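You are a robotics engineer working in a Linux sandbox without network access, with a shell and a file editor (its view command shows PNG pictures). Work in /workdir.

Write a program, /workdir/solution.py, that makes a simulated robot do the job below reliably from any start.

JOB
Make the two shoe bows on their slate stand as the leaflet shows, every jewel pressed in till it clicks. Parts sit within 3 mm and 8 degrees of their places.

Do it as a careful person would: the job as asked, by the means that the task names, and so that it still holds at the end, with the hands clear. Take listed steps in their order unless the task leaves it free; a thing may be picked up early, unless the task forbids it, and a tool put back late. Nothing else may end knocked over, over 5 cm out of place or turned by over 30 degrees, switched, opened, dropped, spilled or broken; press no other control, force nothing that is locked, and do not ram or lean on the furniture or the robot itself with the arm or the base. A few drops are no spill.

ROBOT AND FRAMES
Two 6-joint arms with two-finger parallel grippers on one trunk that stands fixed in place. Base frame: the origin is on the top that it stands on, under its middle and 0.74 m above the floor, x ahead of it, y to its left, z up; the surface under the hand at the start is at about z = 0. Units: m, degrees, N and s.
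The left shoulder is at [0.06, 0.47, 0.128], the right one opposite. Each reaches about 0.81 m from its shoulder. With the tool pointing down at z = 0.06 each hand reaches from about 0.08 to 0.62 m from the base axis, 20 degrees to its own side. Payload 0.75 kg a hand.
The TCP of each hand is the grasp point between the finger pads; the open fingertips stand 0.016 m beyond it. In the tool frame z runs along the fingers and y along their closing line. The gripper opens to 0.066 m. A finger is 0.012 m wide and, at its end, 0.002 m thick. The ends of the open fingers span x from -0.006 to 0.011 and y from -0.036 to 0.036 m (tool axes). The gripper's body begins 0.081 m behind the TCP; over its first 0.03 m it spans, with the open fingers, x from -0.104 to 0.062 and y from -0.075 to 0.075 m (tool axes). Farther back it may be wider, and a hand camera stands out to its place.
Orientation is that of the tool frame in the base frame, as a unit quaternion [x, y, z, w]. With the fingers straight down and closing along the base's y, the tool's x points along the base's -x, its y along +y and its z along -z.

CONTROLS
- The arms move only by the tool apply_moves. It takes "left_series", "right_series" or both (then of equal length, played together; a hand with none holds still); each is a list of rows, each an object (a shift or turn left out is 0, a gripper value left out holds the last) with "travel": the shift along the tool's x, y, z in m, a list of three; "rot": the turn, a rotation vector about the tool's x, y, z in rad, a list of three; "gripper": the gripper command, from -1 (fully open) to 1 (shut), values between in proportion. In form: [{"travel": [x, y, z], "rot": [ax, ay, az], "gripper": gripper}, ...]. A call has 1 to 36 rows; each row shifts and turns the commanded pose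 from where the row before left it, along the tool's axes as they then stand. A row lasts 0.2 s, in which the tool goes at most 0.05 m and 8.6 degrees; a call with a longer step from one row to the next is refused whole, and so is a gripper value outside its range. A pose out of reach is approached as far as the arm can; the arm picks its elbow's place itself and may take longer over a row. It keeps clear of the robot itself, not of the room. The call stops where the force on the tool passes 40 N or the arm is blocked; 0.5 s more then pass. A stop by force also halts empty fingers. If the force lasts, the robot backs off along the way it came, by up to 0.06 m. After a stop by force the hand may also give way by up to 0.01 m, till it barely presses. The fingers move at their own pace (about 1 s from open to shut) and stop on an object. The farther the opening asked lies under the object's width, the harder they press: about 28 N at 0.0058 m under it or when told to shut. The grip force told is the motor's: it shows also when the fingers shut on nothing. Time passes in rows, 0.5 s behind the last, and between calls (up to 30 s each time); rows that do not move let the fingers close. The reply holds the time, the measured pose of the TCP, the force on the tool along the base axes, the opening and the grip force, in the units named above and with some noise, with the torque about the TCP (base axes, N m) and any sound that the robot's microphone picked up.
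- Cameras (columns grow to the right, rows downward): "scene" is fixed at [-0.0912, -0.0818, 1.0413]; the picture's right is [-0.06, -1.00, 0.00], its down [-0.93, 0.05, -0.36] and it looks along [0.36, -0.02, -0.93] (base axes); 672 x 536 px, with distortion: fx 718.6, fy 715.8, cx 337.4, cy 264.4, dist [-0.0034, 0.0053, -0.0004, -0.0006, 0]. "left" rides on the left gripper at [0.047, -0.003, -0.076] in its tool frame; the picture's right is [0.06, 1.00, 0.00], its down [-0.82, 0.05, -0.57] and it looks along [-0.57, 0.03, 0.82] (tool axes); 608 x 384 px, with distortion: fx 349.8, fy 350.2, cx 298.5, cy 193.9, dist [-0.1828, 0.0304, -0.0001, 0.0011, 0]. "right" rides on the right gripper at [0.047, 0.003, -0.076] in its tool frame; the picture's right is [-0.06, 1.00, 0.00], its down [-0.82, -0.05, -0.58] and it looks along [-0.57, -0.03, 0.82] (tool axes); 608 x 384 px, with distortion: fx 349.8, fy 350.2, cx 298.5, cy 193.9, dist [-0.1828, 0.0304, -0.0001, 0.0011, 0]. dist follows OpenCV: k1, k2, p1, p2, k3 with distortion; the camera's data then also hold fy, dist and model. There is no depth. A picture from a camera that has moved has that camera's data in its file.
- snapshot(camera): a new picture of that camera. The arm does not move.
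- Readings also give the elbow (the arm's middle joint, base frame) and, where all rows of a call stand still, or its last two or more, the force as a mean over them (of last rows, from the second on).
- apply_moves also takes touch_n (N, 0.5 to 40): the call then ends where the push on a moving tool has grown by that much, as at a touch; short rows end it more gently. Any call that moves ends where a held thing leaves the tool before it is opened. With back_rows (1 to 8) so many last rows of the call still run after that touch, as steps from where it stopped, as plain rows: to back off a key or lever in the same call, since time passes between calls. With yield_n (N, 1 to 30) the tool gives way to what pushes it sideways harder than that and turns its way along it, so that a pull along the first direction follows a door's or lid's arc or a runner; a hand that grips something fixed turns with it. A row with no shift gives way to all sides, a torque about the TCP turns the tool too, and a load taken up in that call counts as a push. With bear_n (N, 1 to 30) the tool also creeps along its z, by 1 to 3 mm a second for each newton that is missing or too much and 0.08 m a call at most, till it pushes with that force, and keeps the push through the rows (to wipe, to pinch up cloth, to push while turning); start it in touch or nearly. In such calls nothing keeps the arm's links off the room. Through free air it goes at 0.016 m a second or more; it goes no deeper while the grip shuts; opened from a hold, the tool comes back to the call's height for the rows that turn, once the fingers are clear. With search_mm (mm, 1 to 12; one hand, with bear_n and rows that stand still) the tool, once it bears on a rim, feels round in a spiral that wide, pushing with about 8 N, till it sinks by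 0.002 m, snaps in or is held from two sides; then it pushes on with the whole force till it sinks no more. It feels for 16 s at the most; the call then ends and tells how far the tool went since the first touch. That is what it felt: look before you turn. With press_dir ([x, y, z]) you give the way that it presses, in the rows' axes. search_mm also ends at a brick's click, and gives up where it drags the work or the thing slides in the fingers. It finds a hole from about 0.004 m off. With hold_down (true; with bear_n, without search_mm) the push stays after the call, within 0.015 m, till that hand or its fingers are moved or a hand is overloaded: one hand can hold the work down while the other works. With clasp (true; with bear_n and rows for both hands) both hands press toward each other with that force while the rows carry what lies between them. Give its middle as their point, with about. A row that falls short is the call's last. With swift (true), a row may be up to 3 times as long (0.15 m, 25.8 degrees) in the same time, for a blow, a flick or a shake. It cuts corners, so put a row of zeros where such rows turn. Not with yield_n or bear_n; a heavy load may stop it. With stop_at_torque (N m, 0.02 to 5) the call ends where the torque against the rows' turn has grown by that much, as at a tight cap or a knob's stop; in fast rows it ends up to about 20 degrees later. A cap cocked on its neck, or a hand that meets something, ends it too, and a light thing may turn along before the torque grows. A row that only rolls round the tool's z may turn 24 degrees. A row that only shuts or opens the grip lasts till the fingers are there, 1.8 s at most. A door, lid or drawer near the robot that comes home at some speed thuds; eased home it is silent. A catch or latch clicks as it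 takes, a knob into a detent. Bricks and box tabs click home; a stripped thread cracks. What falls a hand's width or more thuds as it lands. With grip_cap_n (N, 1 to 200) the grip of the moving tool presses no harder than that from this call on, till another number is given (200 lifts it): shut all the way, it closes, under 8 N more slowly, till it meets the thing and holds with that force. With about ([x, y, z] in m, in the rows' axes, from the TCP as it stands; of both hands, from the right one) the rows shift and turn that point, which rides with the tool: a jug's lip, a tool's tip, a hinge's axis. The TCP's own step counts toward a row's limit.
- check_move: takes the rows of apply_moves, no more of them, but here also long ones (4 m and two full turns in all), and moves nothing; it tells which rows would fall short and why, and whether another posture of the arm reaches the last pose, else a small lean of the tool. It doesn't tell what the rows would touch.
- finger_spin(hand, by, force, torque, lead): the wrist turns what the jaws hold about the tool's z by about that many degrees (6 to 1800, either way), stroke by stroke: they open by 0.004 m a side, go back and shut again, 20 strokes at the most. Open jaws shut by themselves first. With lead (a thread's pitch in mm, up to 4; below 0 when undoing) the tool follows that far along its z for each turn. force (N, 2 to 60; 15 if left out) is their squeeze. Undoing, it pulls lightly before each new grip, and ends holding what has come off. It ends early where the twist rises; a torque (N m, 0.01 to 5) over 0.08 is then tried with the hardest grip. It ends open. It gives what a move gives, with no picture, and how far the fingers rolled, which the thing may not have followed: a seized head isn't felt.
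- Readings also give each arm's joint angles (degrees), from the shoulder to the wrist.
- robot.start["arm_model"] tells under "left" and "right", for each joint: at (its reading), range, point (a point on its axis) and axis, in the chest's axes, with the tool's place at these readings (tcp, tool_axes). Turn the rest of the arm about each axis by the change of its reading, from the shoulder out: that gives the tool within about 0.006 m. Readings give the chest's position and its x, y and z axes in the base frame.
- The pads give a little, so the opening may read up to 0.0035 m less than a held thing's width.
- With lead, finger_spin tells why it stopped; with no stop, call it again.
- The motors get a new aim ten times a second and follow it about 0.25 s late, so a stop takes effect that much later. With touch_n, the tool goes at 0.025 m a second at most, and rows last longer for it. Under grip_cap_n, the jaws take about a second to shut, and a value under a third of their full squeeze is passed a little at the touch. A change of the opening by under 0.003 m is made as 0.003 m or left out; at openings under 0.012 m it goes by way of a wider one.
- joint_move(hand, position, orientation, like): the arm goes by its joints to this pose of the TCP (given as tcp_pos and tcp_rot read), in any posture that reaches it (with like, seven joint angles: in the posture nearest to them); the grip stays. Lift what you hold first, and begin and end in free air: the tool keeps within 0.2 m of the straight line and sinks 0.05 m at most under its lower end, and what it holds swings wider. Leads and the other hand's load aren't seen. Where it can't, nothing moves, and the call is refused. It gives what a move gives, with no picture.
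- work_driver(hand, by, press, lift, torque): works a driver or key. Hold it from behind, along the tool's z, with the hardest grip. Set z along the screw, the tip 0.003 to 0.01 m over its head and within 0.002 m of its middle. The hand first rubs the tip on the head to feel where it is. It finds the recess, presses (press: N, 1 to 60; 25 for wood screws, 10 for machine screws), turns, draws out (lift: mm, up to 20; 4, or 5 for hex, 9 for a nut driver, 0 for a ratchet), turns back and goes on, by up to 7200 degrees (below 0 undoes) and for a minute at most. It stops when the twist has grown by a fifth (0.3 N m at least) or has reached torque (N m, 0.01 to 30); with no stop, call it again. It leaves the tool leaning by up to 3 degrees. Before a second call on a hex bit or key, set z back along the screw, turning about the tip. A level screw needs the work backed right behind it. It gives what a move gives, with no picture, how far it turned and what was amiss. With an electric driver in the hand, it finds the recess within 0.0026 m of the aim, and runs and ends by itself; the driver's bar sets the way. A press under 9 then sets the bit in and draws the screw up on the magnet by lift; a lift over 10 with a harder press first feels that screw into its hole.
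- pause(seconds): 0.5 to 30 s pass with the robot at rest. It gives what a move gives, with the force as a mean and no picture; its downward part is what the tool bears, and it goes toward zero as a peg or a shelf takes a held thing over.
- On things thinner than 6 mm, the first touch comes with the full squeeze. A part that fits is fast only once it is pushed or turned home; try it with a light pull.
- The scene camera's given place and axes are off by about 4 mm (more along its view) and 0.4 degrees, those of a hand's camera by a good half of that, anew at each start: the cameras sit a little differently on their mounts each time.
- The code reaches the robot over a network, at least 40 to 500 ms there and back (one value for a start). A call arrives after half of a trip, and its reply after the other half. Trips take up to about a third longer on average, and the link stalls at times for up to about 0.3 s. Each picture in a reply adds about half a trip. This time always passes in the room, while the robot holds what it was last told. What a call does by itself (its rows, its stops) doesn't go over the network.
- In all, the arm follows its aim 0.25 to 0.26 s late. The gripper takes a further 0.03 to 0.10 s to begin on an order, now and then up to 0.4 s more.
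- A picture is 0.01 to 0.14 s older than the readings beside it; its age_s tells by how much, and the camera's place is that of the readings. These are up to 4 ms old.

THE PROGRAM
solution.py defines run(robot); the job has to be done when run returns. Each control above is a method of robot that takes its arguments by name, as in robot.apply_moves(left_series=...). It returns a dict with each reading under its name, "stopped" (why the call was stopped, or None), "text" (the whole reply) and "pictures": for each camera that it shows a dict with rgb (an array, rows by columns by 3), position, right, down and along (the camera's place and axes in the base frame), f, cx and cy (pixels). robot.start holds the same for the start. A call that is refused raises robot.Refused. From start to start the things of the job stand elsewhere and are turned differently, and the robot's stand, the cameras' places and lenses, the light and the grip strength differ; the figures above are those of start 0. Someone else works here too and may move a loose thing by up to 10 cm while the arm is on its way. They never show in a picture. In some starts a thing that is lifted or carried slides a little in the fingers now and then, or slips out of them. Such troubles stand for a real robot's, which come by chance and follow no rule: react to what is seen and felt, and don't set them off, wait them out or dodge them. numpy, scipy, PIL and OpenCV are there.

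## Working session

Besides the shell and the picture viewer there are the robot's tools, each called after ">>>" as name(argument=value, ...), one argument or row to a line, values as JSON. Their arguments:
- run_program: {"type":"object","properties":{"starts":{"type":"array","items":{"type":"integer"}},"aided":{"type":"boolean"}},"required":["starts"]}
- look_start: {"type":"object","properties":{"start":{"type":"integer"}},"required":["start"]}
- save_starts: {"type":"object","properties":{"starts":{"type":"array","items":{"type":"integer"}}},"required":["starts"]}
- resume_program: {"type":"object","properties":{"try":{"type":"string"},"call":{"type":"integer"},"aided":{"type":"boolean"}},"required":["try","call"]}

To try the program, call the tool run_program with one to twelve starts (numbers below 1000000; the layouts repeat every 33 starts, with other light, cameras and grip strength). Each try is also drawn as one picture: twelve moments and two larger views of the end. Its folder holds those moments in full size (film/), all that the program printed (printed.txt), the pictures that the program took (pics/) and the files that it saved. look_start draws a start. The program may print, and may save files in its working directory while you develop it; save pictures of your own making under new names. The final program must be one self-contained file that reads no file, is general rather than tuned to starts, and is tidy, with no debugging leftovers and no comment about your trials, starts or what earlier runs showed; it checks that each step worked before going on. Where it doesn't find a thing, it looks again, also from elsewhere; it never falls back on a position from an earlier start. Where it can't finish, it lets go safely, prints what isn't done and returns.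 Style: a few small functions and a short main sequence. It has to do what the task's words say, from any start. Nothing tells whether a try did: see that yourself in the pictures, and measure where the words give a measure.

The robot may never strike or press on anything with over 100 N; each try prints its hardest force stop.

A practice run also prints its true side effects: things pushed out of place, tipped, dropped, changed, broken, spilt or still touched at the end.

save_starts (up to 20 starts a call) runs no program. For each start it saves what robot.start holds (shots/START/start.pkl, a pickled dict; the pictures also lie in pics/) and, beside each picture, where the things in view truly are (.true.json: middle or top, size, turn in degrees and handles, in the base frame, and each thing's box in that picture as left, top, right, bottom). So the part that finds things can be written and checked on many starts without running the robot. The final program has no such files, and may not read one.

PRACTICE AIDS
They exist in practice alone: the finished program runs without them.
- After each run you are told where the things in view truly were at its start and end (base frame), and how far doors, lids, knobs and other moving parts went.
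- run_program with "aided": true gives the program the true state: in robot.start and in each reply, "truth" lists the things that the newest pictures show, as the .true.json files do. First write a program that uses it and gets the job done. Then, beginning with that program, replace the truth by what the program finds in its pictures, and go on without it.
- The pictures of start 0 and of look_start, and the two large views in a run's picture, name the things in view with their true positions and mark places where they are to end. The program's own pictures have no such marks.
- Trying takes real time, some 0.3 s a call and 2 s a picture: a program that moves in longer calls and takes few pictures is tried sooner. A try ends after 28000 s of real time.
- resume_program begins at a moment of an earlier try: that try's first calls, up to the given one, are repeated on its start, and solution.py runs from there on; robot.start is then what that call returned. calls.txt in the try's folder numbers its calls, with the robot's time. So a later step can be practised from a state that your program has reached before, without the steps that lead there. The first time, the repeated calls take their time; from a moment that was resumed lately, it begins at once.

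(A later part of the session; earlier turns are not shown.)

```bash
cd /workdir; cat src/d_arm.py src/e_motion.py
```

```text
# ------------------------------------------------------------------- the arms

class Linkage:
    """Closed-form kinematics of an arm: swing, shoulder, elbow and three wrist joints."""

    STOPS = np.array([(-173, -90, 7, -173, 0, -173), (173, 79, 164, 173, 124, 173)])
    LOW, HIGH = np.array([(-168, -85, 18, -165, 14, -168), (168, 76, 160, 165, 121, 168)])

    def __init__(self, model, chest):
        joints = np.array(model["point"])
        self.shoulder = joints[1] + chest
        self.upper, self.fore = length(joints[3] - joints[1]), length(joints[5] - joints[3])
        self.palm = length(model["tcp"] - joints[5])

    def pose(self, angles):
        swing, shoulder, elbow, twist, wrist, roll = angles
        return (shift(*self.shoulder) @ turn(Z, swing) @ turn(Y, shoulder) @ shift(z=self.upper)
                @ turn(Y, elbow) @ shift(z=self.fore) @ turn(Z, twist) @ turn(Y, wrist)
                @ turn(Z, roll) @ shift(z=self.palm))

    def angles(self, pose, bend=0.0):
        """The joint angles for a pose, or the nearest with the elbow bent this much at least."""
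        wrist = pose[:3, 3] - self.palm * pose[:3, 2] - self.shoulder
        a, b = self.upper, self.fore
        elbow = math.acos(min(1, max(-1, (wrist @ wrist - a * a - b * b) / (2 * a * b))))
        elbow = max(elbow, bend * DEG)
        shoulder = (math.atan2(math.hypot(*wrist[:2]), wrist[2])
                    - math.atan2(b * math.sin(elbow), a + b * math.cos(elbow)))
        swing = heading(wrist)
        rest = (turn(Z, swing) @ turn(Y, (shoulder + elbow) / DEG))[:3, :3].T @ pose[:3, :3]
        return np.array([swing, shoulder / DEG, elbow / DEG, heading(rest[:, 2]), tilt(rest),
                         heading(rest[2] * (-1, 1, 1))])

    def nearest(self, pose):
        """The pose itself, or what is left of it within the joints' stops."""
        return self.pose(np.clip(self.angles(pose, self.STOPS[0, 2]), *self.STOPS))


FINGER_EDGES = [((5, 0, 0), (-5, 0, 0), -Y, 0.2, 0.8, 6),
                ((5, 1.64, 0), (11, 14.75, -30), X, 0.05, 0.9, 14),
                ((-5, 0, 0), (-19, 3.87, -40), -Y, 0.1, 1.0, 14)]
FINGER_SHADE = np.array([(5, 0, 0), (5, 1.6, 0), (12.5, 18, -38), (20, 24, -48.6),
                         (20, 150, -48.6), (-33, 150, -80), (-33, 7.7, -80), (-5, 0, 0)]) * MM


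def both_fingers(points, width):
    return [(points + Y * width / 2) * (1, side, 1) for side in (1, -1)]


def finger_outline(eye, view):
    for a, b, outward, first, last, count in FINGER_EDGES:
        side = np.subtract(b, a)
        points = (a + np.linspace(first, last, count)[:, None] * side) * MM
        for spots, mirror in zip(both_fingers(points, view.width), ((1, 1, 1), (1, -1, 1))):
            yield (darkness, spots, np.tile(unit(side) * mirror, (count, 1)),
                   np.tile(outward * mirror, (count, 1)))


class Body:
    """Where an arm's fingertips truly are, learnt from its own pictures of the stage.

    The errors are the six joints' offsets, the place of the arm's foot and that of the tips.
    """

    TIPS = shift(3.0 * MM, 0, 16 * MM)
    SPREAD = np.r_[[3.0] * 6, 0.05, 0.05, 0.008, 0.5 * DEG, 0.5 * DEG, 6 * DEG,
                   [1.5 * MM] * 3, [0.3 * DEG] * 3]

    def __init__(self, start, side):
        self.link = Linkage(start["arm_model"][side], start["chest position"])
        self.foot, self.errors, self.doubt, self.sightings = np.eye(4), np.zeros(18), np.eye(18), []
        self.tint, self.paper = np.ones(3), []
        view = View(start["pictures"][side], start[side + "_width"])
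        self.lens = inverse(read_pose(start, side)) @ view.read
        self.mount = inverse(self.TIPS) @ self.lens
        self.fit_mount([view])

    def fit_mount(self, views):
        """Place the camera on the hand by the fingers' edges in its pictures."""
        nominal = inverse(self.TIPS) @ self.lens
        poses = [(view.pose, view.free) for view in views]
        for view in views:
            view.pose, view.free = nominal, view.inside
        fit = Fit(finger_outline, views, inverse(self.mount @ inverse(nominal)),
                  trust(5, 0.25) * len(views), (24, 16, 8, 4, 3), nominal[:3, 3])
        for view, (pose, free) in zip(views, poses):
            view.pose, view.free = pose, free
        if fit.share > 0.5:
            self.mount = inverse(fit.pose) @ nominal

    def tips(self, read, errors=None):
        errors = self.errors if errors is None else errors
        return (nudge(self.foot, errors[6:12]) @ self.link.pose(self.link.angles(read) + errors[:6])
                @ nudge(self.TIPS, errors[12:]))

    def angles_for(self, tips):
        """The joint readings with which the fingertips stand at a pose."""
        pose = (inverse(nudge(self.foot, self.errors[6:12])) @ tips
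                @ inverse(nudge(self.TIPS, self.errors[12:])))
        return self.link.angles(pose, 8 + max(0, self.errors[2])) - self.errors[:6]

    def strain(self, tips):
        """How awkward a pose is for the arm; infinite where it is out of reach."""
        angles = self.angles_for(tips)
        if np.any((angles < Linkage.LOW) | (angles > Linkage.HIGH)):
            return math.inf
        _, _, elbow, twist, wrist, roll = abs(angles)
        excess = np.array([(45 - elbow) / 10, (elbow - 130) / 12, twist / 60, (30 - wrist) / 10,
                           (wrist - 105) / 10, (roll - 100) / 50]).clip(0)
        return excess @ excess

    def place(self, view):
        """Give a view its camera's pose and hide the fingers in it."""
        view.pose, shade = self.mount, np.zeros_like(view.inside)
        for corners in both_fingers(FINGER_SHADE, view.width):
            cv2.fillPoly(shade, [np.int32(view.project(corners))], 1)
        view.free = view.inside & (1 - cv2.dilate(shade, np.ones((7, 7))))
        view.tips = self.tips(view.read @ inverse(self.lens))
        view.pose, view.tint = view.tips @ self.mount, self.tint
        return view

    def slopes(self, read):
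        """How the fingertips move for one spread of each error."""
        here = self.tips(read)
        return np.array([difference(self.tips(read, self.errors + step * 0.01), here) * 100
                         for step in np.diag(self.SPREAD)]).T

    def learn(self, view, guess=np.eye(4)):
        """Match the stage in a view and bring the errors up to date with it."""
        read = self.place(view).read @ inverse(self.lens)
        slopes = self.slopes(read)
        doubt = slopes @ self.doubt @ slopes.T + np.linalg.inv(trust(1, 0.2))
        widest = np.sqrt(np.trace(doubt[:3, :3])) * view.focal / view.pose[2, 3]
        reaches = [reach for reach in (26, 16) if reach < 5 * widest] + [9, 5, 3]
        starts = (0, -15, 15) if len(self.sightings) < 3 else (0,)
        fit = max((Fit(stage_outline, [view], shift(y=start * MM) @ guess, np.linalg.inv(doubt), reaches,
                       view.tips[:3, 3]) for start in starts), key=lambda fit: fit.matched)
        if fit.matched < 30 or fit.share < 0.45:
            return False
        noise = 4 * np.linalg.inv(fit.information + trust(100, 30)) + np.linalg.inv(trust(0.15, 0.03))
        self.sightings.append((read, slopes, inverse(fit.pose) @ view.pose, np.linalg.inv(noise)))
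        self.adjust()
        rgb, free = self.place(view).sample(view.project(BARE_PAPER))
        self.paper += list(rgb[free] * view.tint / rgb[free].mean(1, keepdims=True))
        self.tint = np.median(self.paper, 0) if self.paper else self.tint
        return True

    def adjust(self):
        if len(self.sightings) < 10:
            self.sightings = [(read, self.slopes(read), *rest) for read, _, *rest in self.sightings]
        for _ in range(3):
            normal, pull = np.eye(18), self.errors / self.SPREAD
            for read, slopes, camera, information in self.sightings:
                miss = difference(self.tips(read), camera @ inverse(self.mount))
                weighed = slopes.T @ information / math.sqrt(1 + miss @ information @ miss / 25)
                normal += weighed @ slopes
                pull += weighed @ miss
            self.doubt = np.linalg.inv(normal)
            self.errors = self.errors - self.doubt @ pull * self.SPREAD


def read_pose(reading, side):
    pose = shift(*reading[side + "_tcp_pos"])
    pose[:3, :3] = Rotation.from_quat(reading[side + "_tcp_rot"]).as_matrix()
    return pose


class Arm(Body):
    """Moves one arm in the slate's frame and takes its pictures."""

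    OPEN = 66 * MM

    def __init__(self, robot, side):
        super().__init__(robot.start, side)
        self.robot, self.side, self.sign = robot, side, 1 if side == "left" else -1
        self.snaps, self.lead = 0, np.zeros(6)
        self.load, self.held = None, np.eye(4)  # the part in the fingers, and its pose between them
        self.note(robot.start)
        self.aim = self.read

    def note(self, reading):
        self.read = read_pose(reading, self.side)
        self.width, self.force = reading[self.side + "_width"], np.array(reading[self.side + "_ft_force"])
        self.snaps += any(sound in str(reading.get("heard")) for sound in ("snap", "click"))

    @property
    def here(self):
        return self.tips(self.read)

    def send(self, aims, width=None):
        """Lead the command through poses given as the robot reads them."""
        for start in range(0, len(aims), 36):
            rows = []
            for aim in aims[start:start + 36]:
                step = difference(inverse(self.aim) @ aim, np.eye(4))
                rows.append({"travel": step[:3].round(4).tolist(), "rot": step[3:].round(3).tolist()})
                if width is not None:
                    rows[-1]["gripper"] = float(np.clip(1 - 2 * width / self.OPEN, -1, 1))
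                self.aim = self.aim @ nudge(np.eye(4), rows[-1]["travel"] + rows[-1]["rot"])
            reading = self.robot.apply_moves(**{self.side + "_series": rows})
            self.note(reading)
            if reading["stopped"]:
                self.aim = self.read
                raise Trouble(f"the {self.side} arm {reading['stopped']}")
            lag = difference(self.aim, self.read)
            if "out of reach" in reading["text"] or length(lag[:3]) > 0.04 or length(lag[3:]) > 8 * DEG:
                self.rejoin()
                raise Trouble(f"the {self.side} arm fell short")

    def rejoin(self):
        """Set the command to a known pose just over the hand."""
        self.aim = self.link.nearest(raised(self.read, 0.01))
        try:
            self.note(self.robot.joint_move(
                hand=self.side, position=self.aim[:3, 3].tolist(),
                orientation=Rotation.from_matrix(self.aim[:3, :3]).as_quat().tolist()))
        except self.robot.Refused:
            self.aim = self.read

    def grip(self, width):
        self.send([self.aim], width)

    def sink(self, depth):
        """Lower the command straight down, or raise it for a depth below zero."""
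        count = math.ceil(abs(depth) / (4 * MM) + 1e-6)
        self.send([raised(self.aim, -depth * (k + 1) / count) for k in range(count)])

    def descend(self, depth):
        """Lower the fingertips by this much, unless they meet something first."""
        goal = self.here[2, 3] - depth
        for _ in range(3):
            self.sink(self.here[2, 3] - goal)
            if self.here[2, 3] < goal + 0.8 * MM or self.force[2] > 9:
                break

    def line(self, start, goal, stride):
        """Poses on a straight way, turning the way round that the wrist allows."""
        goal = self.link.nearest(goal)
        step, ends = difference(goal, start), (self.link.angles(start), self.link.angles(goal))
        wide = abs(ends[1] - ends[0])[3:].max() > 40
        count = max(1, math.ceil(length(step[:3]) / stride), math.ceil(length(step[3:]) / (8 * DEG)))
        for count in range(count, count + 60):
            poses = []
            for part in np.arange(1, count + 1) / count:
                pose = nudge(start, step * part)
                if wide:
                    pose[:3, :3] = self.link.pose(ends[0] + (ends[1] - ends[0]) * part)[:3, :3]
                poses.append(self.link.nearest(pose))
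            steps = np.array([difference(b, a) for a, b in zip([start] + poses, poses)])
            if length(steps[:, 3:]).max() < 8.3 * DEG and length(steps[:, :3]).max() < 0.048:
                return poses
        raise Trouble("the arm has no smooth way there")

    def through(self, postures):
        aims = [self.aim]
        for angles in postures:
            aims += self.line(aims[-1], self.link.pose(angles), 0.04)
        return aims[1:]

    def move(self, *goals, width=None):
        """Take the fingertips through these poses."""
        self.send(self.through(map(self.angles_for, goals)), width)

    def slack(self, angles):
        """Turns of the joints that lift the hand clear of a posture, each beyond its friction."""
        wrists = [self.link.pose(angles + turns) @ shift(z=-self.link.palm)
                  for turns in ((1.3, -2, -3, 0, 0, 0), 0)]
        turns = self.link.angles(shift(*difference(*wrists)[:3]) @ self.link.pose(angles)) - angles
        turns = (turns + 180) % 360 - 180
        return np.where(turns > -0.7, np.maximum(turns, 1.3), np.minimum(turns, -1.3))

    def swoop(self, goal, *before, width=None, gain=1.0):
        """Come down on a pose with every joint turning one known way, so that friction repeats."""
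        angles = self.angles_for(goal)
        slack = self.slack(angles)
        descent = [angles + self.lead + slack * part for part in (1, 1, 0.75, 0.5, 0.25, 0.08, 0, 0)]
        self.send(self.through([self.angles_for(pose) for pose in before] + descent), width)
        lag = self.link.angles(self.aim) - self.link.angles(self.read)
        self.lead = np.clip(self.lead + gain * (lag - self.lead), -6, 6)

    def settle(self, goal, within):
        """Repeat the swoop till the fingertips stand this near to a pose."""
        for tries in range(6):
            miss = difference(goal, self.here)
            if length(miss[:2]) < within * (1 + tries / 4) and abs(miss[2]) < 2 * MM and length(miss[3:]) < DEG:
                break
            self.swoop(goal, raised(self.here, 12 * MM), gain=1 if length(miss[:3]) > 3 * MM else 0.6)

    def picture(self):
        picture = self.robot.snapshot(camera=self.side)["pictures"][self.side]
        view = View(picture, self.width)
        self.read = view.read @ inverse(self.lens)
        return self.place(view)

    def vantage(self, target, distance, yaw, pitch):
        """The pose from which a target shows just beyond the fingertips, so far from them."""
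        pose = hand(*target, yaw, pitch)
        return pose @ shift(*unit(self.mount[:3, 3]) * distance)
```

```bash
cd /workdir; cat src/f_kinds.py src/g_jewels.py src/h_ground.py src/i_find.py
```

```text
# ------------------------------------------------------------------ the parts
# A part's frame has its origin in the middle of its foot (or hole) and z up.

def colour(hue, span, strength):
    """A tone that goes from 0 to 1 where a picture has this hue."""
    def tone(rgb):
        h, s, v = cv2.cvtColor(np.float32(rgb).reshape(1, -1, 3), cv2.COLOR_RGB2HSV)[0].T
        near = np.clip((span - abs((h - hue + 180) % 360 - 180)) / 8 + 0.5, 0, 1)
        return (near * np.clip((s * v / (v + 0.04) - strength) / 0.3 + 0.5, 0, 1)).reshape(rgb.shape[:-1])
    tone.bleeds = True  # the colour ends a little short of a thing's true edge, or beyond it
    return tone


def filled(outline, heights):
    """Points that fill an outline at these heights."""
    grid = np.array(list(product(np.arange(-70, 70.1, 1.4), repeat=2)))
    contour = np.float32(outline)
    grid = grid[[cv2.pointPolygonTest(contour, tuple(point), False) > 0 for point in grid]]
    edge = along(flat(outline), 1.4 * MM)[0][:, :2] / MM
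    return np.vstack([flat(np.vstack([grid, edge]), height) for height in heights])


class Plate:
    """A tail or a bow."""

    def __init__(self, name, count, tone, plan, thickness, rings, turns, grips):
        self.name, self.count, self.tone, self.plan = name, count, tone, plan
        self.thickness, self.turns, self.grips = thickness * MM, turns, grips
        self.rim = along(flat(plan, BEVEL), 2.5 * MM)
        self.rings = [along(flat(circle(radius)[::way], RING_TOP, x), 3 * MM)
                      for x, inner in rings for radius, way in ((inner, 1), (inner + 2, -1))]
        self.cloud = filled(plan, (0, RING_TOP if rings else thickness))
        self.middle, self.waist = self.cloud.mean(0), 4.5 * MM

    def outline(self, eye, view):
        edges = [silhouette(self.rim, (BEVEL - 0.3) * MM, eye)] + [silhouette(ring, 0, eye) for ring in self.rings]
        return [(self.tone, *map(np.vstack, zip(*edges)))]


class Jewel:
    """A mirror-bright body under a coloured crown, as a stack of rings."""

    def __init__(self, name, count, tone, girdle, shoulder, table, turns, grips):
        self.name, self.count, self.tone, self.turns, self.grips = name, count, tone, turns, grips
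        self.plan, self.round = girdle, len(girdle) > 4
        self.cloud = np.vstack([filled(girdle, (0, 5, 10)), filled(shoulder, [13.3]), filled(table, [16])])
        self.middle, self.waist = np.array([0, 0, 7 * MM]), 5.5 * MM
        fillet = 1.0 if self.round else 0.3
        rings = np.array([flat(girdle * 0, 0), flat(girdle - fillet * unit(girdle)), flat(girdle, fillet),
                          flat(girdle, 10), flat(shoulder, 13.3), flat(table, 16), flat(table * 0, 16)])
        ahead = np.roll(rings, -1, axis=1)
        areas = np.cross(ahead[:-1] - rings[1:], ahead[1:] - rings[:-1]) / 2
        edges = [(rings[k, i], ahead[k, i], areas[k - 1, i], areas[k, i], k in (1, 3))
                 for k in range(1, 6) for i in range(len(girdle))]
        edges += [(rings[k, i], rings[k + 1, i], areas[k, i - 1], areas[k, i], not self.round)
                  for k in range(2, 5) for i in range(len(girdle))]
        if not self.round:
            socket = flat(oblong(4.4, 6.4))
            edges += [(socket[i - 1], socket[i], -Z, -Z, True) for i in range(4)]
        self.points, self.tangents, *self.sides, self.sharp = map(np.array, zip(*[
            (a + (b - a) * (k + 0.5) / count, (b - a) / count, *rest) for a, b, *rest in edges
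            for count in [math.ceil(length(b - a) / (2.5 * MM))] for k in range(count)]))
        parts = [0.5] if self.round else np.arange(0.1, 1, 0.2)
        belts = 0.55 * rings[3:6] + 0.45 * rings[4:]
        self.spots = np.vstack([belts + (np.roll(belts, -1, axis=1) - belts) * part
                                for part in parts]).reshape(-1, 3)
        self.areas = np.tile(areas[3:].reshape(-1, 3), (len(parts), 1)) / len(parts)
        self.girth, self.area = length(ahead[3] - rings[3]).sum(), areas[3:, :, 2].sum()


def mirrored(half, axis):
    return np.vstack([half, np.multiply(half, axis)[::-1]])


BEVEL, RING_TOP, INNER_RING, OUTER_RING = 8.0, 11.7, 26.0, 50.0
BOW_FOOT, JEWEL_FOOT, RIM_TOP = 31.0, 40.0, 43.0
GOLD_TONE = colour(53, 13, 0.46)
TAIL_PLAN = mirrored([(0.1, -16.2), (17.9, -60.2), (26.3, -47.4), (40, -51.8), (12, 13.2)], (-1, 1))
BOW_PLAN = mirrored(mirrored([(64.5, 0.1), (66, 12), (64, 22.5), (58, 27.8), (45, 27.7), (28, 22),
                              (11, 12.7)], (-1, 1)), (1, -1))
BOW_RINGS = [(side * x, radius) for side in (1, -1) for x, radius in ((INNER_RING, 7.3), (OUTER_RING, 9.8))]
TAIL = Plate("tail", 2, GOLD_TONE, TAIL_PLAN, 9, [], [0],
             [(side * 19.7, -32.7, side * 22.7 + way, 22.5, 36) for side in (1, -1) for way in (90, -90)])
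RED, BLUE = (Plate(name, 1, tone, BOW_PLAN, 10, BOW_RINGS, [0, 180], [(0, 0, 0, 26, 46)])
             for name, tone in (("red bow", colour(2, 18, 0.42)), ("blue bow", colour(220, 25, 0.44))))
KNOT = Jewel("knot jewel", 2, colour(320, 28, 0.28), oblong(11, 14), oblong(8.8, 11.8), oblong(5.8, 8.8),
             [0, 180], [(0, 0, 0, 28, 44), (0, 0, 90, 22, 38)])
GREEN, YELLOW = (Jewel(name, 4, tone, circle(radius), circle(0.82 * radius), circle(0.52 * radius),
                       range(0, 360, 15), [(0, 0, 0, 2 * radius, 2 * radius + 16)])
                 for name, tone, radius in (("green jewel", colour(140, 40, 0.35), 7),
                                            ("yellow jewel", GOLD_TONE, 9.5)))
KINDS = TAIL, RED, BLUE, KNOT, GREEN, YELLOW


class Part:
    def __init__(self, kind, pose):
        self.kind, self.pose, self.place = kind, pose, None

    @property
    def middle(self):
        return carry(self.pose, self.kind.middle)

    @property
    def cloud(self):
        return carry(self.pose, self.kind.cloud)

    def gap(self, spot):
        return length(self.cloud[:, :2] - spot[:2]).min()

    def hide(self, view, margin=3 * MM):
        view.hide(self.cloud, margin)


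class Place:
    """Where a part belongs: on a post, or in a ring of the bow that sits at another place."""

    def __init__(self, kind, side, height, carrier=None, ring=0):
        self.kind, self.carrier, self.ring, self.height = kind, carrier, ring * MM, height * MM
        self.spot = np.array([POST_X, side * POST_Y - ring, height]) * MM
        self.entry = ((RIM_TOP if carrier else POST_TOP) - height) * MM  # where it first meets either


def leaflet_steps():
    """The places, step by step as the leaflet shows them, each from right to left."""
    bows = {side: Place(kind, side, BOW_FOOT) for side, kind in ((-1, BLUE), (1, RED))}
    rings = lambda kind, x: [Place(kind, side, JEWEL_FOOT, bows[side], way * x)
                             for side in (-1, 1) for way in (1, -1)]
    return [[Place(TAIL, side, SLATE_TOP) for side in (-1, 1)], list(bows.values()),
            [Place(KNOT, side, JEWEL_FOOT) for side in (-1, 1)],
            rings(GREEN, INNER_RING), rings(YELLOW, OUTER_RING)]
# ------------------------------------------------------ how a jewel is lying

class Glimpse:
    """A cut-out of a view round a spot, as maps of its edges' directions and of a crown's colour."""

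    HALF, PER_METRE = 90, 3000

    def __init__(self, view, spot, kind, blur):
        self.view, self.middle = view, view.project(spot)
        self.zoom = self.PER_METRE * carry(inverse(view.pose), spot)[2] / view.focal
        steps = np.arange(-self.HALF, self.HALF + 1) / self.zoom
        rgb, free = view.sample(np.dstack(np.meshgrid(steps, steps)) + self.middle)
        soft = cv2.GaussianBlur(np.log(rgb + 0.12), (0, 0), max(0.9, 0.8 * self.zoom))
        down, right = np.gradient(soft * max(1, self.zoom), axis=(0, 1))
        xx, xy, yy = (np.mean(a * b, -1) for a, b in ((right, right), (right, down), (down, down)))
        energy = xx + yy + 0.018 ** 2
        tone = kind.tone(rgb)
        crown = tone - (1 - tone) * np.clip((rgb.max(-1) - 0.12) / 0.25, 0, 1)
        maps = np.dstack([(yy - xx) / energy, -2 * xy / energy, crown]) * free[..., None]
        self.maps = cv2.GaussianBlur(np.float32(maps), (0, 0), blur * self.PER_METRE)
        self.shown = free[60:-60, 60:-60].mean()

    def project(self, points):
        return (self.view.project(points) - self.middle) * self.zoom + self.HALF

    def score(self, kind, pose, shifts):
        """How well a jewel at a pose, and at each shift from it, explains the cut-out."""
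        eye = unit(carry(inverse(pose), self.view.pose[:3, 3]) - kind.middle)
        one, other = (side @ eye > 0 for side in kind.sides)
        shown, facing = (one != other) | (kind.sharp & one), kind.areas @ eye > 0
        pixels = self.project(carry(pose, np.vstack([kind.points[shown], kind.spots[facing]])))
        ends = self.project(carry(pose, kind.points[shown] + kind.tangents[shown]))
        run = (ends - pixels[:len(ends)]) @ (1, 1j) / (kind.girth * self.PER_METRE)
        doubled = run * run / (abs(run) + 1e-9)
        weights = np.zeros((len(pixels), 3), np.float32)
        weights[:len(run), 0], weights[:len(run), 1] = doubled.real, doubled.imag
        weights[len(run):, 2] = kind.areas[facing] @ eye / kind.area
        moves = self.project(carry(pose, kind.middle) + np.vstack([[0, 0, 0], shifts]))
        grid = np.float32(moves[1:] - moves[0])[:, None] + np.float32(pixels)
        found = cv2.remap(self.maps, grid, None, cv2.INTER_LINEAR)
        return found.reshape(len(shifts), -1) @ weights.ravel() - 0.12 * abs(run).sum()


def lattice(reach, step, heights=(0,)):
    steps = np.arange(-round(reach / step), round(reach / step) + 1) * step
    return np.array(list(product(steps, steps, heights)))


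def lowest(kind, pose):
    return (kind.cloud @ pose[2, :3]).min() + pose[2, 3]


def best_shift(kind, glimpses, pose, shifts, floor):
    scores = sum(glimpse.score(kind, pose, shifts) for glimpse in glimpses)
    scores /= max(0.5, sum(glimpse.shown for glimpse in glimpses))
    scores -= 0.1 * np.maximum(0, (floor - lowest(kind, pose) - shifts[:, 2]) / MM - 1)
    return scores.max(), shift(*shifts[scores.argmax()]) @ pose


def polish(kind, glimpses, pose, axes, rise, floor):
    """Climb to the best pose nearby, turning about these axes by less and less."""
    for angle in (8, 8, 4, 4, 2):
        step = angle / 12 * MM
        shifts = lattice(2 * step, step, (0, step, -step) if rise else (0,))
        for axis in axes or [Z]:
            pivot = shift(*carry(pose, kind.middle))
            turned = [pivot @ turn(axis, way) @ inverse(pivot) @ pose
                      for way in ((0, angle, -angle) if axes else (0,))]
            score, pose = max((best_shift(kind, glimpses, pose, shifts, floor) for pose in turned), key=first)
    return score, pose


def attitudes(kind, tipped):
    """Ways that a jewel may be turned."""
    for lean in range(0, 181 if tipped else 1, 15):
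        for swing in np.linspace(0, 360, max(1, round(24 * math.sin(lean * DEG))), endpoint=False):
            for spin in [0] if kind.round else range(0, 180, 15):
                yield turn(Z, swing) @ turn(Y, lean) @ turn(Z, spin)


def seek_jewel(kind, views, spot, floors, reach, tipped):
    """The score and pose of a jewel that rests on one of the floors near a spot."""
    coarse, fine = ([Glimpse(view, spot, kind, blur * MM) for view in views] for blur in (0.7, 0.3))
    shifts = lattice(reach, 1.5 * MM, floors)
    found = []
    for attitude in attitudes(kind, tipped):
        middle = carry(attitude, kind.middle)
        pose = shift(*spot[:2] - middle[:2], -lowest(kind, attitude)) @ attitude
        found.append(best_shift(kind, coarse, pose, shifts, min(floors)))
    axes = [X, Y] * tipped + [Z] * (tipped or not kind.round)
    found = sorted(found, key=first)[-12 if tipped else -2:]
    return max((polish(kind, fine, pose, axes, tipped, min(floors)) for _, pose in found), key=first)


# ------------------------------------------------------------- keeping clear

def section(depth, back, front, inner, outer, spacing):
    corners = flat([(back, inner), (front, inner), (front, outer), (back, outer)], -depth)
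    return np.vstack([corners, along(corners, spacing * MM)[0]])


FINGER = np.vstack([section(0, -6, 6, 0, 2.5, 3), section(5, -7, 6.5, 0, 4, 3),
                    section(10, -9, 7.5, 0, 6, 3), section(18, -12, 9, 0.5, 9.5, 4),
                    section(30, -16, 11, 1.5, 15, 5), section(48, -22, 20, 3, 24, 8)])
PALM = np.vstack([section(70, -30, 25, -60, 60, 20), section(85, 30, 68, -22, 22, 15),
                  section(97, -107, 59, -75, 75, 18), section(97, -60, 20, -35, 35, 25),
                  section(130, -107, 62, -75, 75, 25), section(216, -55, 55, -55, 55, 30)])


class Ground:
    """A map of the heights that the hands have to stay above."""

    CELL, CORNER, SHAPE = 2 * MM, np.array([-0.42, -0.8]), (450, 800)

    def __init__(self, arms, slate, parts):
        x, y = np.indices(self.SHAPE) * self.CELL + self.CORNER[:, None, None]
        self.height = np.clip((x - LEAFLET_FOOT) * LEAFLET_SLOPE, 0, 0.23) * (abs(y) < LEAFLET_HALF)
        self.height[abs(y) > 0.47] = 0.118
        trunk = arms[0].foot
        for spot, radius, top in [(trunk[:3, 3], 0.055, 1.0)] + [
                (carry(trunk, arm.link.shoulder), 0.11, 0.2) for arm in arms]:
            self.height[np.hypot(x - spot[0], y - spot[1]) < radius] = top
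        self.height, self.grown = np.float32(self.height), {}
        self.add_top(BOARD)
        for top in [SLATE] + PEGS + POSTS:
            self.add_top(carry(slate, top))
        for cloud in (part.cloud for part in parts):
            np.maximum.at(self.height, self.cells(cloud), cloud[:, 2])

    def cells(self, points):
        cells = np.rint((points[:, :2] - self.CORNER) / self.CELL).astype(int)
        return tuple(np.clip(cells, 0, np.subtract(self.SHAPE, 1)).T)

    def add_top(self, corners):
        cv2.fillPoly(self.height, [np.int32(self.cells(corners)[::-1]).T.copy()], corners[0, 2])

    def heights(self, points, margin):
        """The height of whatever lies within a margin (in cells) of the points."""
        if margin not in self.grown:
            disc = cv2.getStructuringElement(cv2.MORPH_ELLIPSE, (2 * margin + 1,) * 2)
            self.grown[margin] = cv2.dilate(self.height, disc)
        return self.grown[margin][self.cells(points)]

    def above(self, points, margin):
        return (points[:, 2] - self.heights(points, margin)).min()

    def room(self, tips, width, margin):
        """The height left under a hand that is open this wide."""
        fingers = carry(tips, np.vstack(both_fingers(FINGER, width)))
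        return min(self.above(fingers, margin), self.above(carry(tips, PALM), max(margin, 4)) - 4 * MM)


# --------------------------------------------------------- finding the parts

class Plan:
    """The views laid flat on the table and blended, without the leaflet and the robot."""

    CELL = 2 * MM

    def __init__(self, views, ground, z):
        x, y = np.meshgrid(np.arange(-0.28, 0.34, self.CELL), np.arange(-0.52, 0.52, self.CELL), indexing="ij")
        self.points, self.layers = np.dstack([x, y, np.full_like(x, z)]), []
        self.open = ground.heights(self.points.reshape(-1, 3), 2).reshape(x.shape) < 0.15
        behind = (x - LEAFLET_FOOT) * LEAFLET_SLOPE - z
        for view in views:
            eye = view.pose[:3, 3]
            before = eye[2] - (eye[0] - LEAFLET_FOOT) * LEAFLET_SLOPE
            crossing = eye[1] + (y - eye[1]) * before / np.maximum(before + behind, 1e-3)
            printed = (behind > 8 * MM) & (abs(crossing) < LEAFLET_HALF)
            steep = (eye[2] - z) / length(self.points - eye)
            self.layers.append((view, np.float32(view.project(self.points)),
                                np.float32(steep ** 6 / (eye[2] - z) ** 2 * ~printed)))

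    def blend(self, tone):
        total, weights = 0, 0.05
        for view, pixels, weight in self.layers:
            rgb, free = view.sample(pixels)
            total, weights = total + tone(rgb) * weight * free, weights + weight * free
        return np.float32(total / weights * self.open)

    def peaks(self, image, least):
        """The spots where an image is brightest, the best first."""
        image = cv2.GaussianBlur(image, (0, 0), 1.7)
        top = (image == maximum_filter(image, 9)) & (image > least)
        return self.points[top][np.argsort(-image[top])]


def oddness(rgb):
    """What stands out from the stage, whose edges run along the rows of a plan."""
    r, g, b = np.moveaxis(np.log(rgb + 0.1), -1, 0)
    bands = [np.uint8(np.clip(128 + 90 * band, 0, 255)) for band in ((r + g + b) / 9, b - r, g - r)]
    return np.minimum(length(np.dstack([band / 90 - median_filter(band, (1, 31)) / 90 for band in bands])), 0.3)


def nearest_views(views, spot, count):
    """The views that show a spot best."""
    def clearness(view):
        ray = view.pose[:3, 3] - spot
        return view.sample(view.project(spot + flat(circle(8, 8))))[1].mean() ** 2 * ray[2] / (ray @ ray)
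    return [view for view in sorted(views, key=clearness)[-count:] if clearness(view) > 0]


def find_plate(kind, plan, views, ground):
    score, row, column, yaw = best_stamp(plan.blend(kind.tone), kind.plan, plan.CELL, (1, 4),
                                         range(0, 360 // len(kind.turns), 6))
    if score < 0.3:
        return None
    pose = shift(*plan.points[row, column, :2]) @ turn(Z, yaw)
    pose = raised(pose, np.percentile(ground.heights(carry(pose, kind.cloud), 0), 60))
    fit = Fit(kind.outline, nearest_views(views, pose[:3, 3], 5), pose, trust(5, 6), (9, 6, 4, 3),
              carry(pose, kind.middle))
    return Part(kind, fit.pose) if fit.share > 0.4 else None


def settled(kind, pose, floors):
    """A jewel's pose, made exactly upright, face down or on its side where it nearly is."""
    lean = tilt(pose)
    rest = 90 * round(lean / 90)
    if abs(lean - rest) > 12:
        return pose
    pivot = shift(*carry(pose, kind.middle))
    pose = pivot @ turn(unit(np.cross(Z, pose[:3, 2])), rest - lean) @ inverse(pivot) @ pose
    drops = floors - lowest(kind, pose)
    return raised(pose, drops[abs(drops).argmin()].clip(-2 * MM, 2 * MM))


def find_jewel(kinds, views, spot, ground, tipped):
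    """The jewel of these kinds that best explains the views of a spot, and its score."""
    floors = np.unique(ground.heights(spot + lattice(9 * MM, 3 * MM), 0).round(3))[:3]
    found = [(*seek_jewel(kind, views, spot, floors, 7.5 * MM, tipped), kind) for kind in kinds]
    score, pose, kind = max(found, key=first)
    return score, Part(kind, settled(kind, pose, floors))


def odd_spots(views, stage):
    """Spots where something small lies, those at the leaflet's foot first."""
    plan = Plan(views, stage, 0.012)
    odd = plan.blend(oddness)
    spots = plan.peaks(odd - median_filter(odd, (21, 1)), 0.04)
    spots = spots[stage.heights(spots, 0) < 0.045][:24]
    return sorted(spots, key=lambda spot: abs(spot[0] - LEAFLET_FOOT) > 0.02)
```

```bash
cd /workdir; cat src/j_cell.py src/k_plan.py
```

```text
# ------------------------------------------------- the two arms at their table

TOUR = [((0.13, 0.08), 0.17, 0, -10), ((0.13, 0.30), 0.2, 0, -10), ((-0.07, 0.3), 0.2, 0, -20),
        ((-0.13, 0.12), 0.2, 0, -30), ((-0.04, 0.14), 0.11, 0, -20), ((0.02, 0.08), 0.12, 60, -10),
        ((0.02, 0.08), 0.11, -90, 10), ((0.21, 0.06), 0.12, -45, 20), ((0.21, 0.19), 0.12, 0, 10)]
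CLOSE_UPS = [(0, 20), (-60, 30), (40, 30)]


class Cell:
    """The two arms and what they know of the table."""

    def __init__(self, robot):
        self.arms = [Arm(robot, "right"), Arm(robot, "left")]
        self.slate, self.parts, self.active = np.eye(4), [], self.arms[1]
        for arm in self.arms:
            arm.foot = shift(-0.28, 0.08)

    def ground(self, without=None):
        return Ground(self.arms, self.slate, [part for part in self.parts if part is not without])

    def missing(self):
        return [kind for kind in KINDS if sum(part.kind is kind for part in self.parts) < kind.count]

    def part_at(self, place):
        return next((part for part in self.parts if place and part.place is place), None)

    def goal(self, place):
        if place.carrier:
            return level(self.part_at(place.carrier).pose @ shift(place.ring, 0, place.height - place.carrier.height))
        return level(self.slate @ shift(*place.spot) @ turn(Z, -90))

    def rest(self, arm):
        self.travel(arm, arm.foot @ hand(0.25, 0.4 * arm.sign, 0.2), self.ground())

    def use(self, arm):
        """Send the other arm out of the way."""
        if self.active is not arm:
            self.rest(self.active)
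        self.active = arm

    def way(self, arm, goal, ground):
        """Two poses, over the hand and over the goal, between which the way is low but clear."""
        def lack(pose):
            room = ground.room(pose, arm.width if arm.load else Arm.OPEN, 5)
            if arm.load:
                room = min(room, ground.above(carry(pose @ arm.held, arm.load.kind.cloud), 5))
            return np.clip(0.02 - room, 0, 0.05)

        ways = []
        for height in np.arange(0.03, 0.21, 0.01):
            ends = [raised(pose, max(0, height - pose[2, 3])) for pose in (arm.here, goal)]
            reads = [arm.link.nearest(arm.link.pose(arm.angles_for(end))) for end in ends]
            lacks = [lack(arm.tips(read)) for read in reads[:1] + arm.line(*reads, 0.01)]
            if not any(lacks):
                return ends
            ways.append((sum(lacks) + height / 10, ends))
        return min(ways, key=first)[1]

    def travel(self, arm, goal, ground):
        arm.move(*self.way(arm, goal, ground), goal, width=Arm.OPEN)

    def look(self, arm, target, distance, yaw, pitch):
        """A view of a target from the pose nearest to the one asked that the arm can take."""
        ground = self.ground()
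        choices = product(range(-180, 180, 15), range(-30, 51, 10), (1, 0.75, 1.3))
        for swing, lean, scale in sorted(choices, key=lambda c: abs(c[0]) / 2 + abs(c[1] - pitch) + 50 * abs(c[2] - 1)):
            pose = arm.vantage(target, distance * scale, yaw + swing, lean)
            if arm.strain(pose) < math.inf and ground.room(pose, Arm.OPEN, 5) > 0.015:
                self.use(arm)
                self.travel(arm, pose, ground)
                return [arm.picture()]
        return []

    def tour(self, arm, swing=0):
        """Views of the arm's half of the table, one by one."""
        for (x, y), distance, yaw, pitch in TOUR:
            yield from self.look(arm, (x, y * arm.sign, 0.02), distance, (yaw + swing) * arm.sign, pitch)

    def orient(self, arm):
        """Take a first view of the stage, and learn from it roughly where the arm stands."""
        for aside in (0.02, 0.12, -0.08):
            for view in self.look(arm, (0, aside * arm.sign, 0.02), 0.2, 0, -10):
                score, slate = seek_slate(view)
                if score < 0.4:
                    continue
                if arm is self.arms[0]:
                    centre = shift(*-slate[:3, 3])
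                    slate = centre @ slate
                    for each in self.arms:
                        each.foot = centre @ each.foot
                if arm.learn(view, slate):
                    return view
        raise Trouble("the slate is not to be seen")

    def calibrate(self):
        """Teach each arm where its fingertips truly are, and give the views taken for it."""
        views = []
        for arm in self.arms:
            own = [self.orient(arm)]
            for view in self.tour(arm):
                own.append(view)
                arm.learn(view)
            arm.fit_mount(own)
            arm.adjust()
            views += map(arm.place, own)
        return views

    def close_ups(self, spot):
        """Three near views of a spot from different sides."""
        arm = self.arms[int(spot[1] > self.arms[0].foot[1, 3])]
        views = [view for yaw, pitch in CLOSE_UPS for view in self.look(arm, spot, 0.05, yaw * arm.sign, pitch)]
        for part, view in product(self.parts, views):
            if length(part.middle - spot) > 12 * MM:
                part.hide(view)
        return views

    def take_stock(self, views):
        """Find all parts that are not in their places yet."""
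        def add(part):
            self.parts.append(part)
            for view in views:
                part.hide(view)

        placed, self.parts = [part for part in self.parts if part.place], []
        for part in placed:
            add(part)
        stage = self.ground()
        plan, suspects = Plan(views, stage, 0.02), []
        for kind in self.missing():
            if isinstance(kind, Plate):
                while kind in self.missing() and (part := find_plate(kind, plan, views, self.ground())):
                    add(part)
                continue
            for spot in plan.peaks(plan.blend(kind.tone), 0.25)[:kind.count + 2]:
                if kind in self.missing():
                    score, part = find_jewel([kind], nearest_views(views, spot, 3), spot, self.ground(), False)
                    add(part) if score > 0.8 else suspects.append(spot)
        if self.missing():
            for spot in suspects + odd_spots(views, stage):
                if part := self.find_tipped(views, spot):
                    add(part)

    def find_tipped(self, views, spot):
        """A missing jewel that lies on its side or face near a spot, if there is one."""
        kinds = [kind for kind in self.missing() if isinstance(kind, Jewel)]
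        if not kinds or any(part.gap(spot) < 8 * MM for part in self.parts):
            return None
        score, part = find_jewel(kinds, nearest_views(views, spot, 3), spot, self.ground(), True)
        if score < 0.55:
            return None
        score, part = find_jewel(kinds, self.close_ups(part.middle), part.middle, self.ground(), True)
        return part if score > 0.7 else None
# ------------------------------------------------------- choosing how to grip

Move = namedtuple("Move", "arm start end grip width opening final")
PITCHES = np.array([hand(0, 0, 0, 0, pitch) for pitch in range(0, 360, 5)])
DEPTHS = np.array([5, 3.5, 2, 0.5, -1, -2]) * MM
REGRIP = 7


def grip_pose(kind, grip, pitch, depth):
    x, y, yaw = kind.grips[grip][:3]
    return shift(x * MM, y * MM, kind.waist) @ turn(Z, yaw) @ PITCHES[pitch] @ shift(z=DEPTHS[depth])


class Stance:
    """A pose of a part, and the cost of holding it there by each arm, grip, pitch and depth."""

    def __init__(self, arms, kind, pose, ground, lean_limit, clearance):
        self.pose, self.onward = pose, 0
        self.cost = np.full((len(arms), len(kind.grips), len(PITCHES), len(DEPTHS)), np.inf)
        self.spin = np.zeros_like(self.cost)
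        for spin, grip, pitch, lean in self.choices(kind, lean_limit):
            poses = (pose @ turn(Z, spin) @ grip_pose(kind, grip, pitch, depth) for depth in range(len(DEPTHS)))
            tips = next(poses)
            strains = np.array([arm.strain(tips) for arm in arms])
            if strains.min() == math.inf:
                continue
            widths = np.array(kind.grips[grip][3:]) * MM
            for depth, tips in enumerate(chain([tips], poses)):
                if all(ground.room(tips, width, 1) > clearance for width in widths):
                    crowded = ground.room(tips, widths[1], 3) < 0
                    cost = (strains[:, None] + (2 * lean / lean_limit) ** 2 + (tips[2, 1] / 0.15) ** 2
                            + 2 * crowded + (DEPTHS[0] - DEPTHS[depth:]) / (3 * MM))
                    entry = np.s_[:, grip, pitch, depth:]
                    self.spin[entry][cost < self.cost[entry]] = spin
                    self.cost[entry] = np.minimum(cost, self.cost[entry])
                    break
        self.leave, self.slack = self.cost, np.zeros(self.cost.shape, int)

    def choices(self, kind, lean_limit):
        for spin, grip in product(kind.turns, range(len(kind.grips))):
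            up = (self.pose @ turn(Z, spin + kind.grips[grip][2]))[2, :3]
            if abs(up[1]) < (0.14 if len(kind.turns) > 2 else 0.35):
                leans = np.degrees(np.arccos(np.clip(-PITCHES[:, :3, 2] @ up, -1, 1)))
                yield from ((spin, grip, pitch, leans[pitch]) for pitch in np.flatnonzero(leans <= lean_limit))

    def allow(self, degrees):
        """Let the part be set down this far off the pose, to drop into it by itself."""
        steps = np.arange(-(degrees // 5), degrees // 5 + 1)
        costs = np.array([np.roll(self.cost, -step, axis=2) + (step / 2) ** 2 for step in steps])
        self.leave, self.slack = costs.min(0), steps[costs.argmin(0)]


def clear_spots(arms, kind, ground):
    """Level, empty spots for setting a part down, those between the two arms first."""
    radius = length(kind.cloud[:, :2]).max() + 8 * MM if isinstance(kind, Plate) else 32 * MM
    disc = np.vstack([flat(circle(ring, 60)) for ring in np.linspace(0, radius / MM, 12)])
    spots = []
    for x in (0.14, 0.11, -0.16, -0.125):
        row = np.array([(x, arms[0].foot[1, 3] + y, 0) for y in sorted(np.arange(-0.3, 0.31, 0.02), key=abs)])
        for spot in row:
            heights = ground.heights(spot + disc, 1)
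            if np.ptp(heights) < MM and all(length(spot[:2] - other[:2]) > 0.1 for other in spots):
                spots.append(spot + Z * heights.max())
    return sorted(spots, key=lambda spot: abs(spot[1] - arms[0].foot[1, 3]))[:5]


def resting_poses(kind, lean, spots):
    spins = (0, 90) if lean == 90 and kind is KNOT else (0,)
    period = 360 if lean == 90 else 360 // len(kind.turns)
    for spot, yaw, spin in product(spots, range(0, period, 30), spins):
        attitude = turn(Z, yaw) @ turn(Y, lean) @ turn(Z, spin)
        middle = carry(attitude, kind.middle)
        yield shift(*spot - (middle[0], middle[1], lowest(kind, attitude))) @ attitude


def next_move(cell, part, goal):
    """The first move of the cheapest way to a goal: straight there, or by way of put-downs."""
    kind, arms, ground = part.kind, cell.arms, cell.ground(without=part)
    jewel = isinstance(kind, Jewel)
    start = Stance(arms, kind, part.pose, ground, 55, 2 * MM)
    final = Stance(arms, kind, goal, ground, 22 if jewel else 35, 2.3 * MM)
    ends, spots = [final], clear_spots(arms, kind, ground)
    total = lambda end: (start.cost + end.leave).min() + end.onward
    best = [] if jewel and tilt(part.pose) > 1 else [final]
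    for layer, (lean, slack) in enumerate([(0, 20), (90, 10), (180, 10)] if jewel else [(0, 0), (0, 0)], 1):
        if best and total(best[0]) < REGRIP * layer + 3:
            break
        onward = np.min([end.leave + end.onward for end in ends], axis=0)
        for pose in resting_poses(kind, lean, spots):
            ends.append(Stance(arms, kind, pose, ground, 55, 2 * MM))
            ends[-1].onward = REGRIP + (ends[-1].cost + onward).min()
            ends[-1].allow(slack)
            best = [min(best + ends[-1:], key=total)]
    if not best or total(best[0]) == math.inf:
        raise Trouble(f"no way is seen to bring the {kind.name} to its place")
    end = best[0]
    entry = arm, grip, pitch, depth = np.unravel_index((start.cost + end.leave).argmin(), start.cost.shape)
    let_go = arm, grip, (pitch + end.slack[entry]) % len(PITCHES), depth
    hold = grip_pose(kind, grip, pitch, depth)
    tips = end.pose @ turn(Z, end.spin[let_go]) @ grip_pose(kind, *let_go[1:])
    return Move(arms[arm], start.spin[entry], tips @ inverse(hold), hold,
                *np.array(kind.grips[grip][3:]) * MM, end is final)
```

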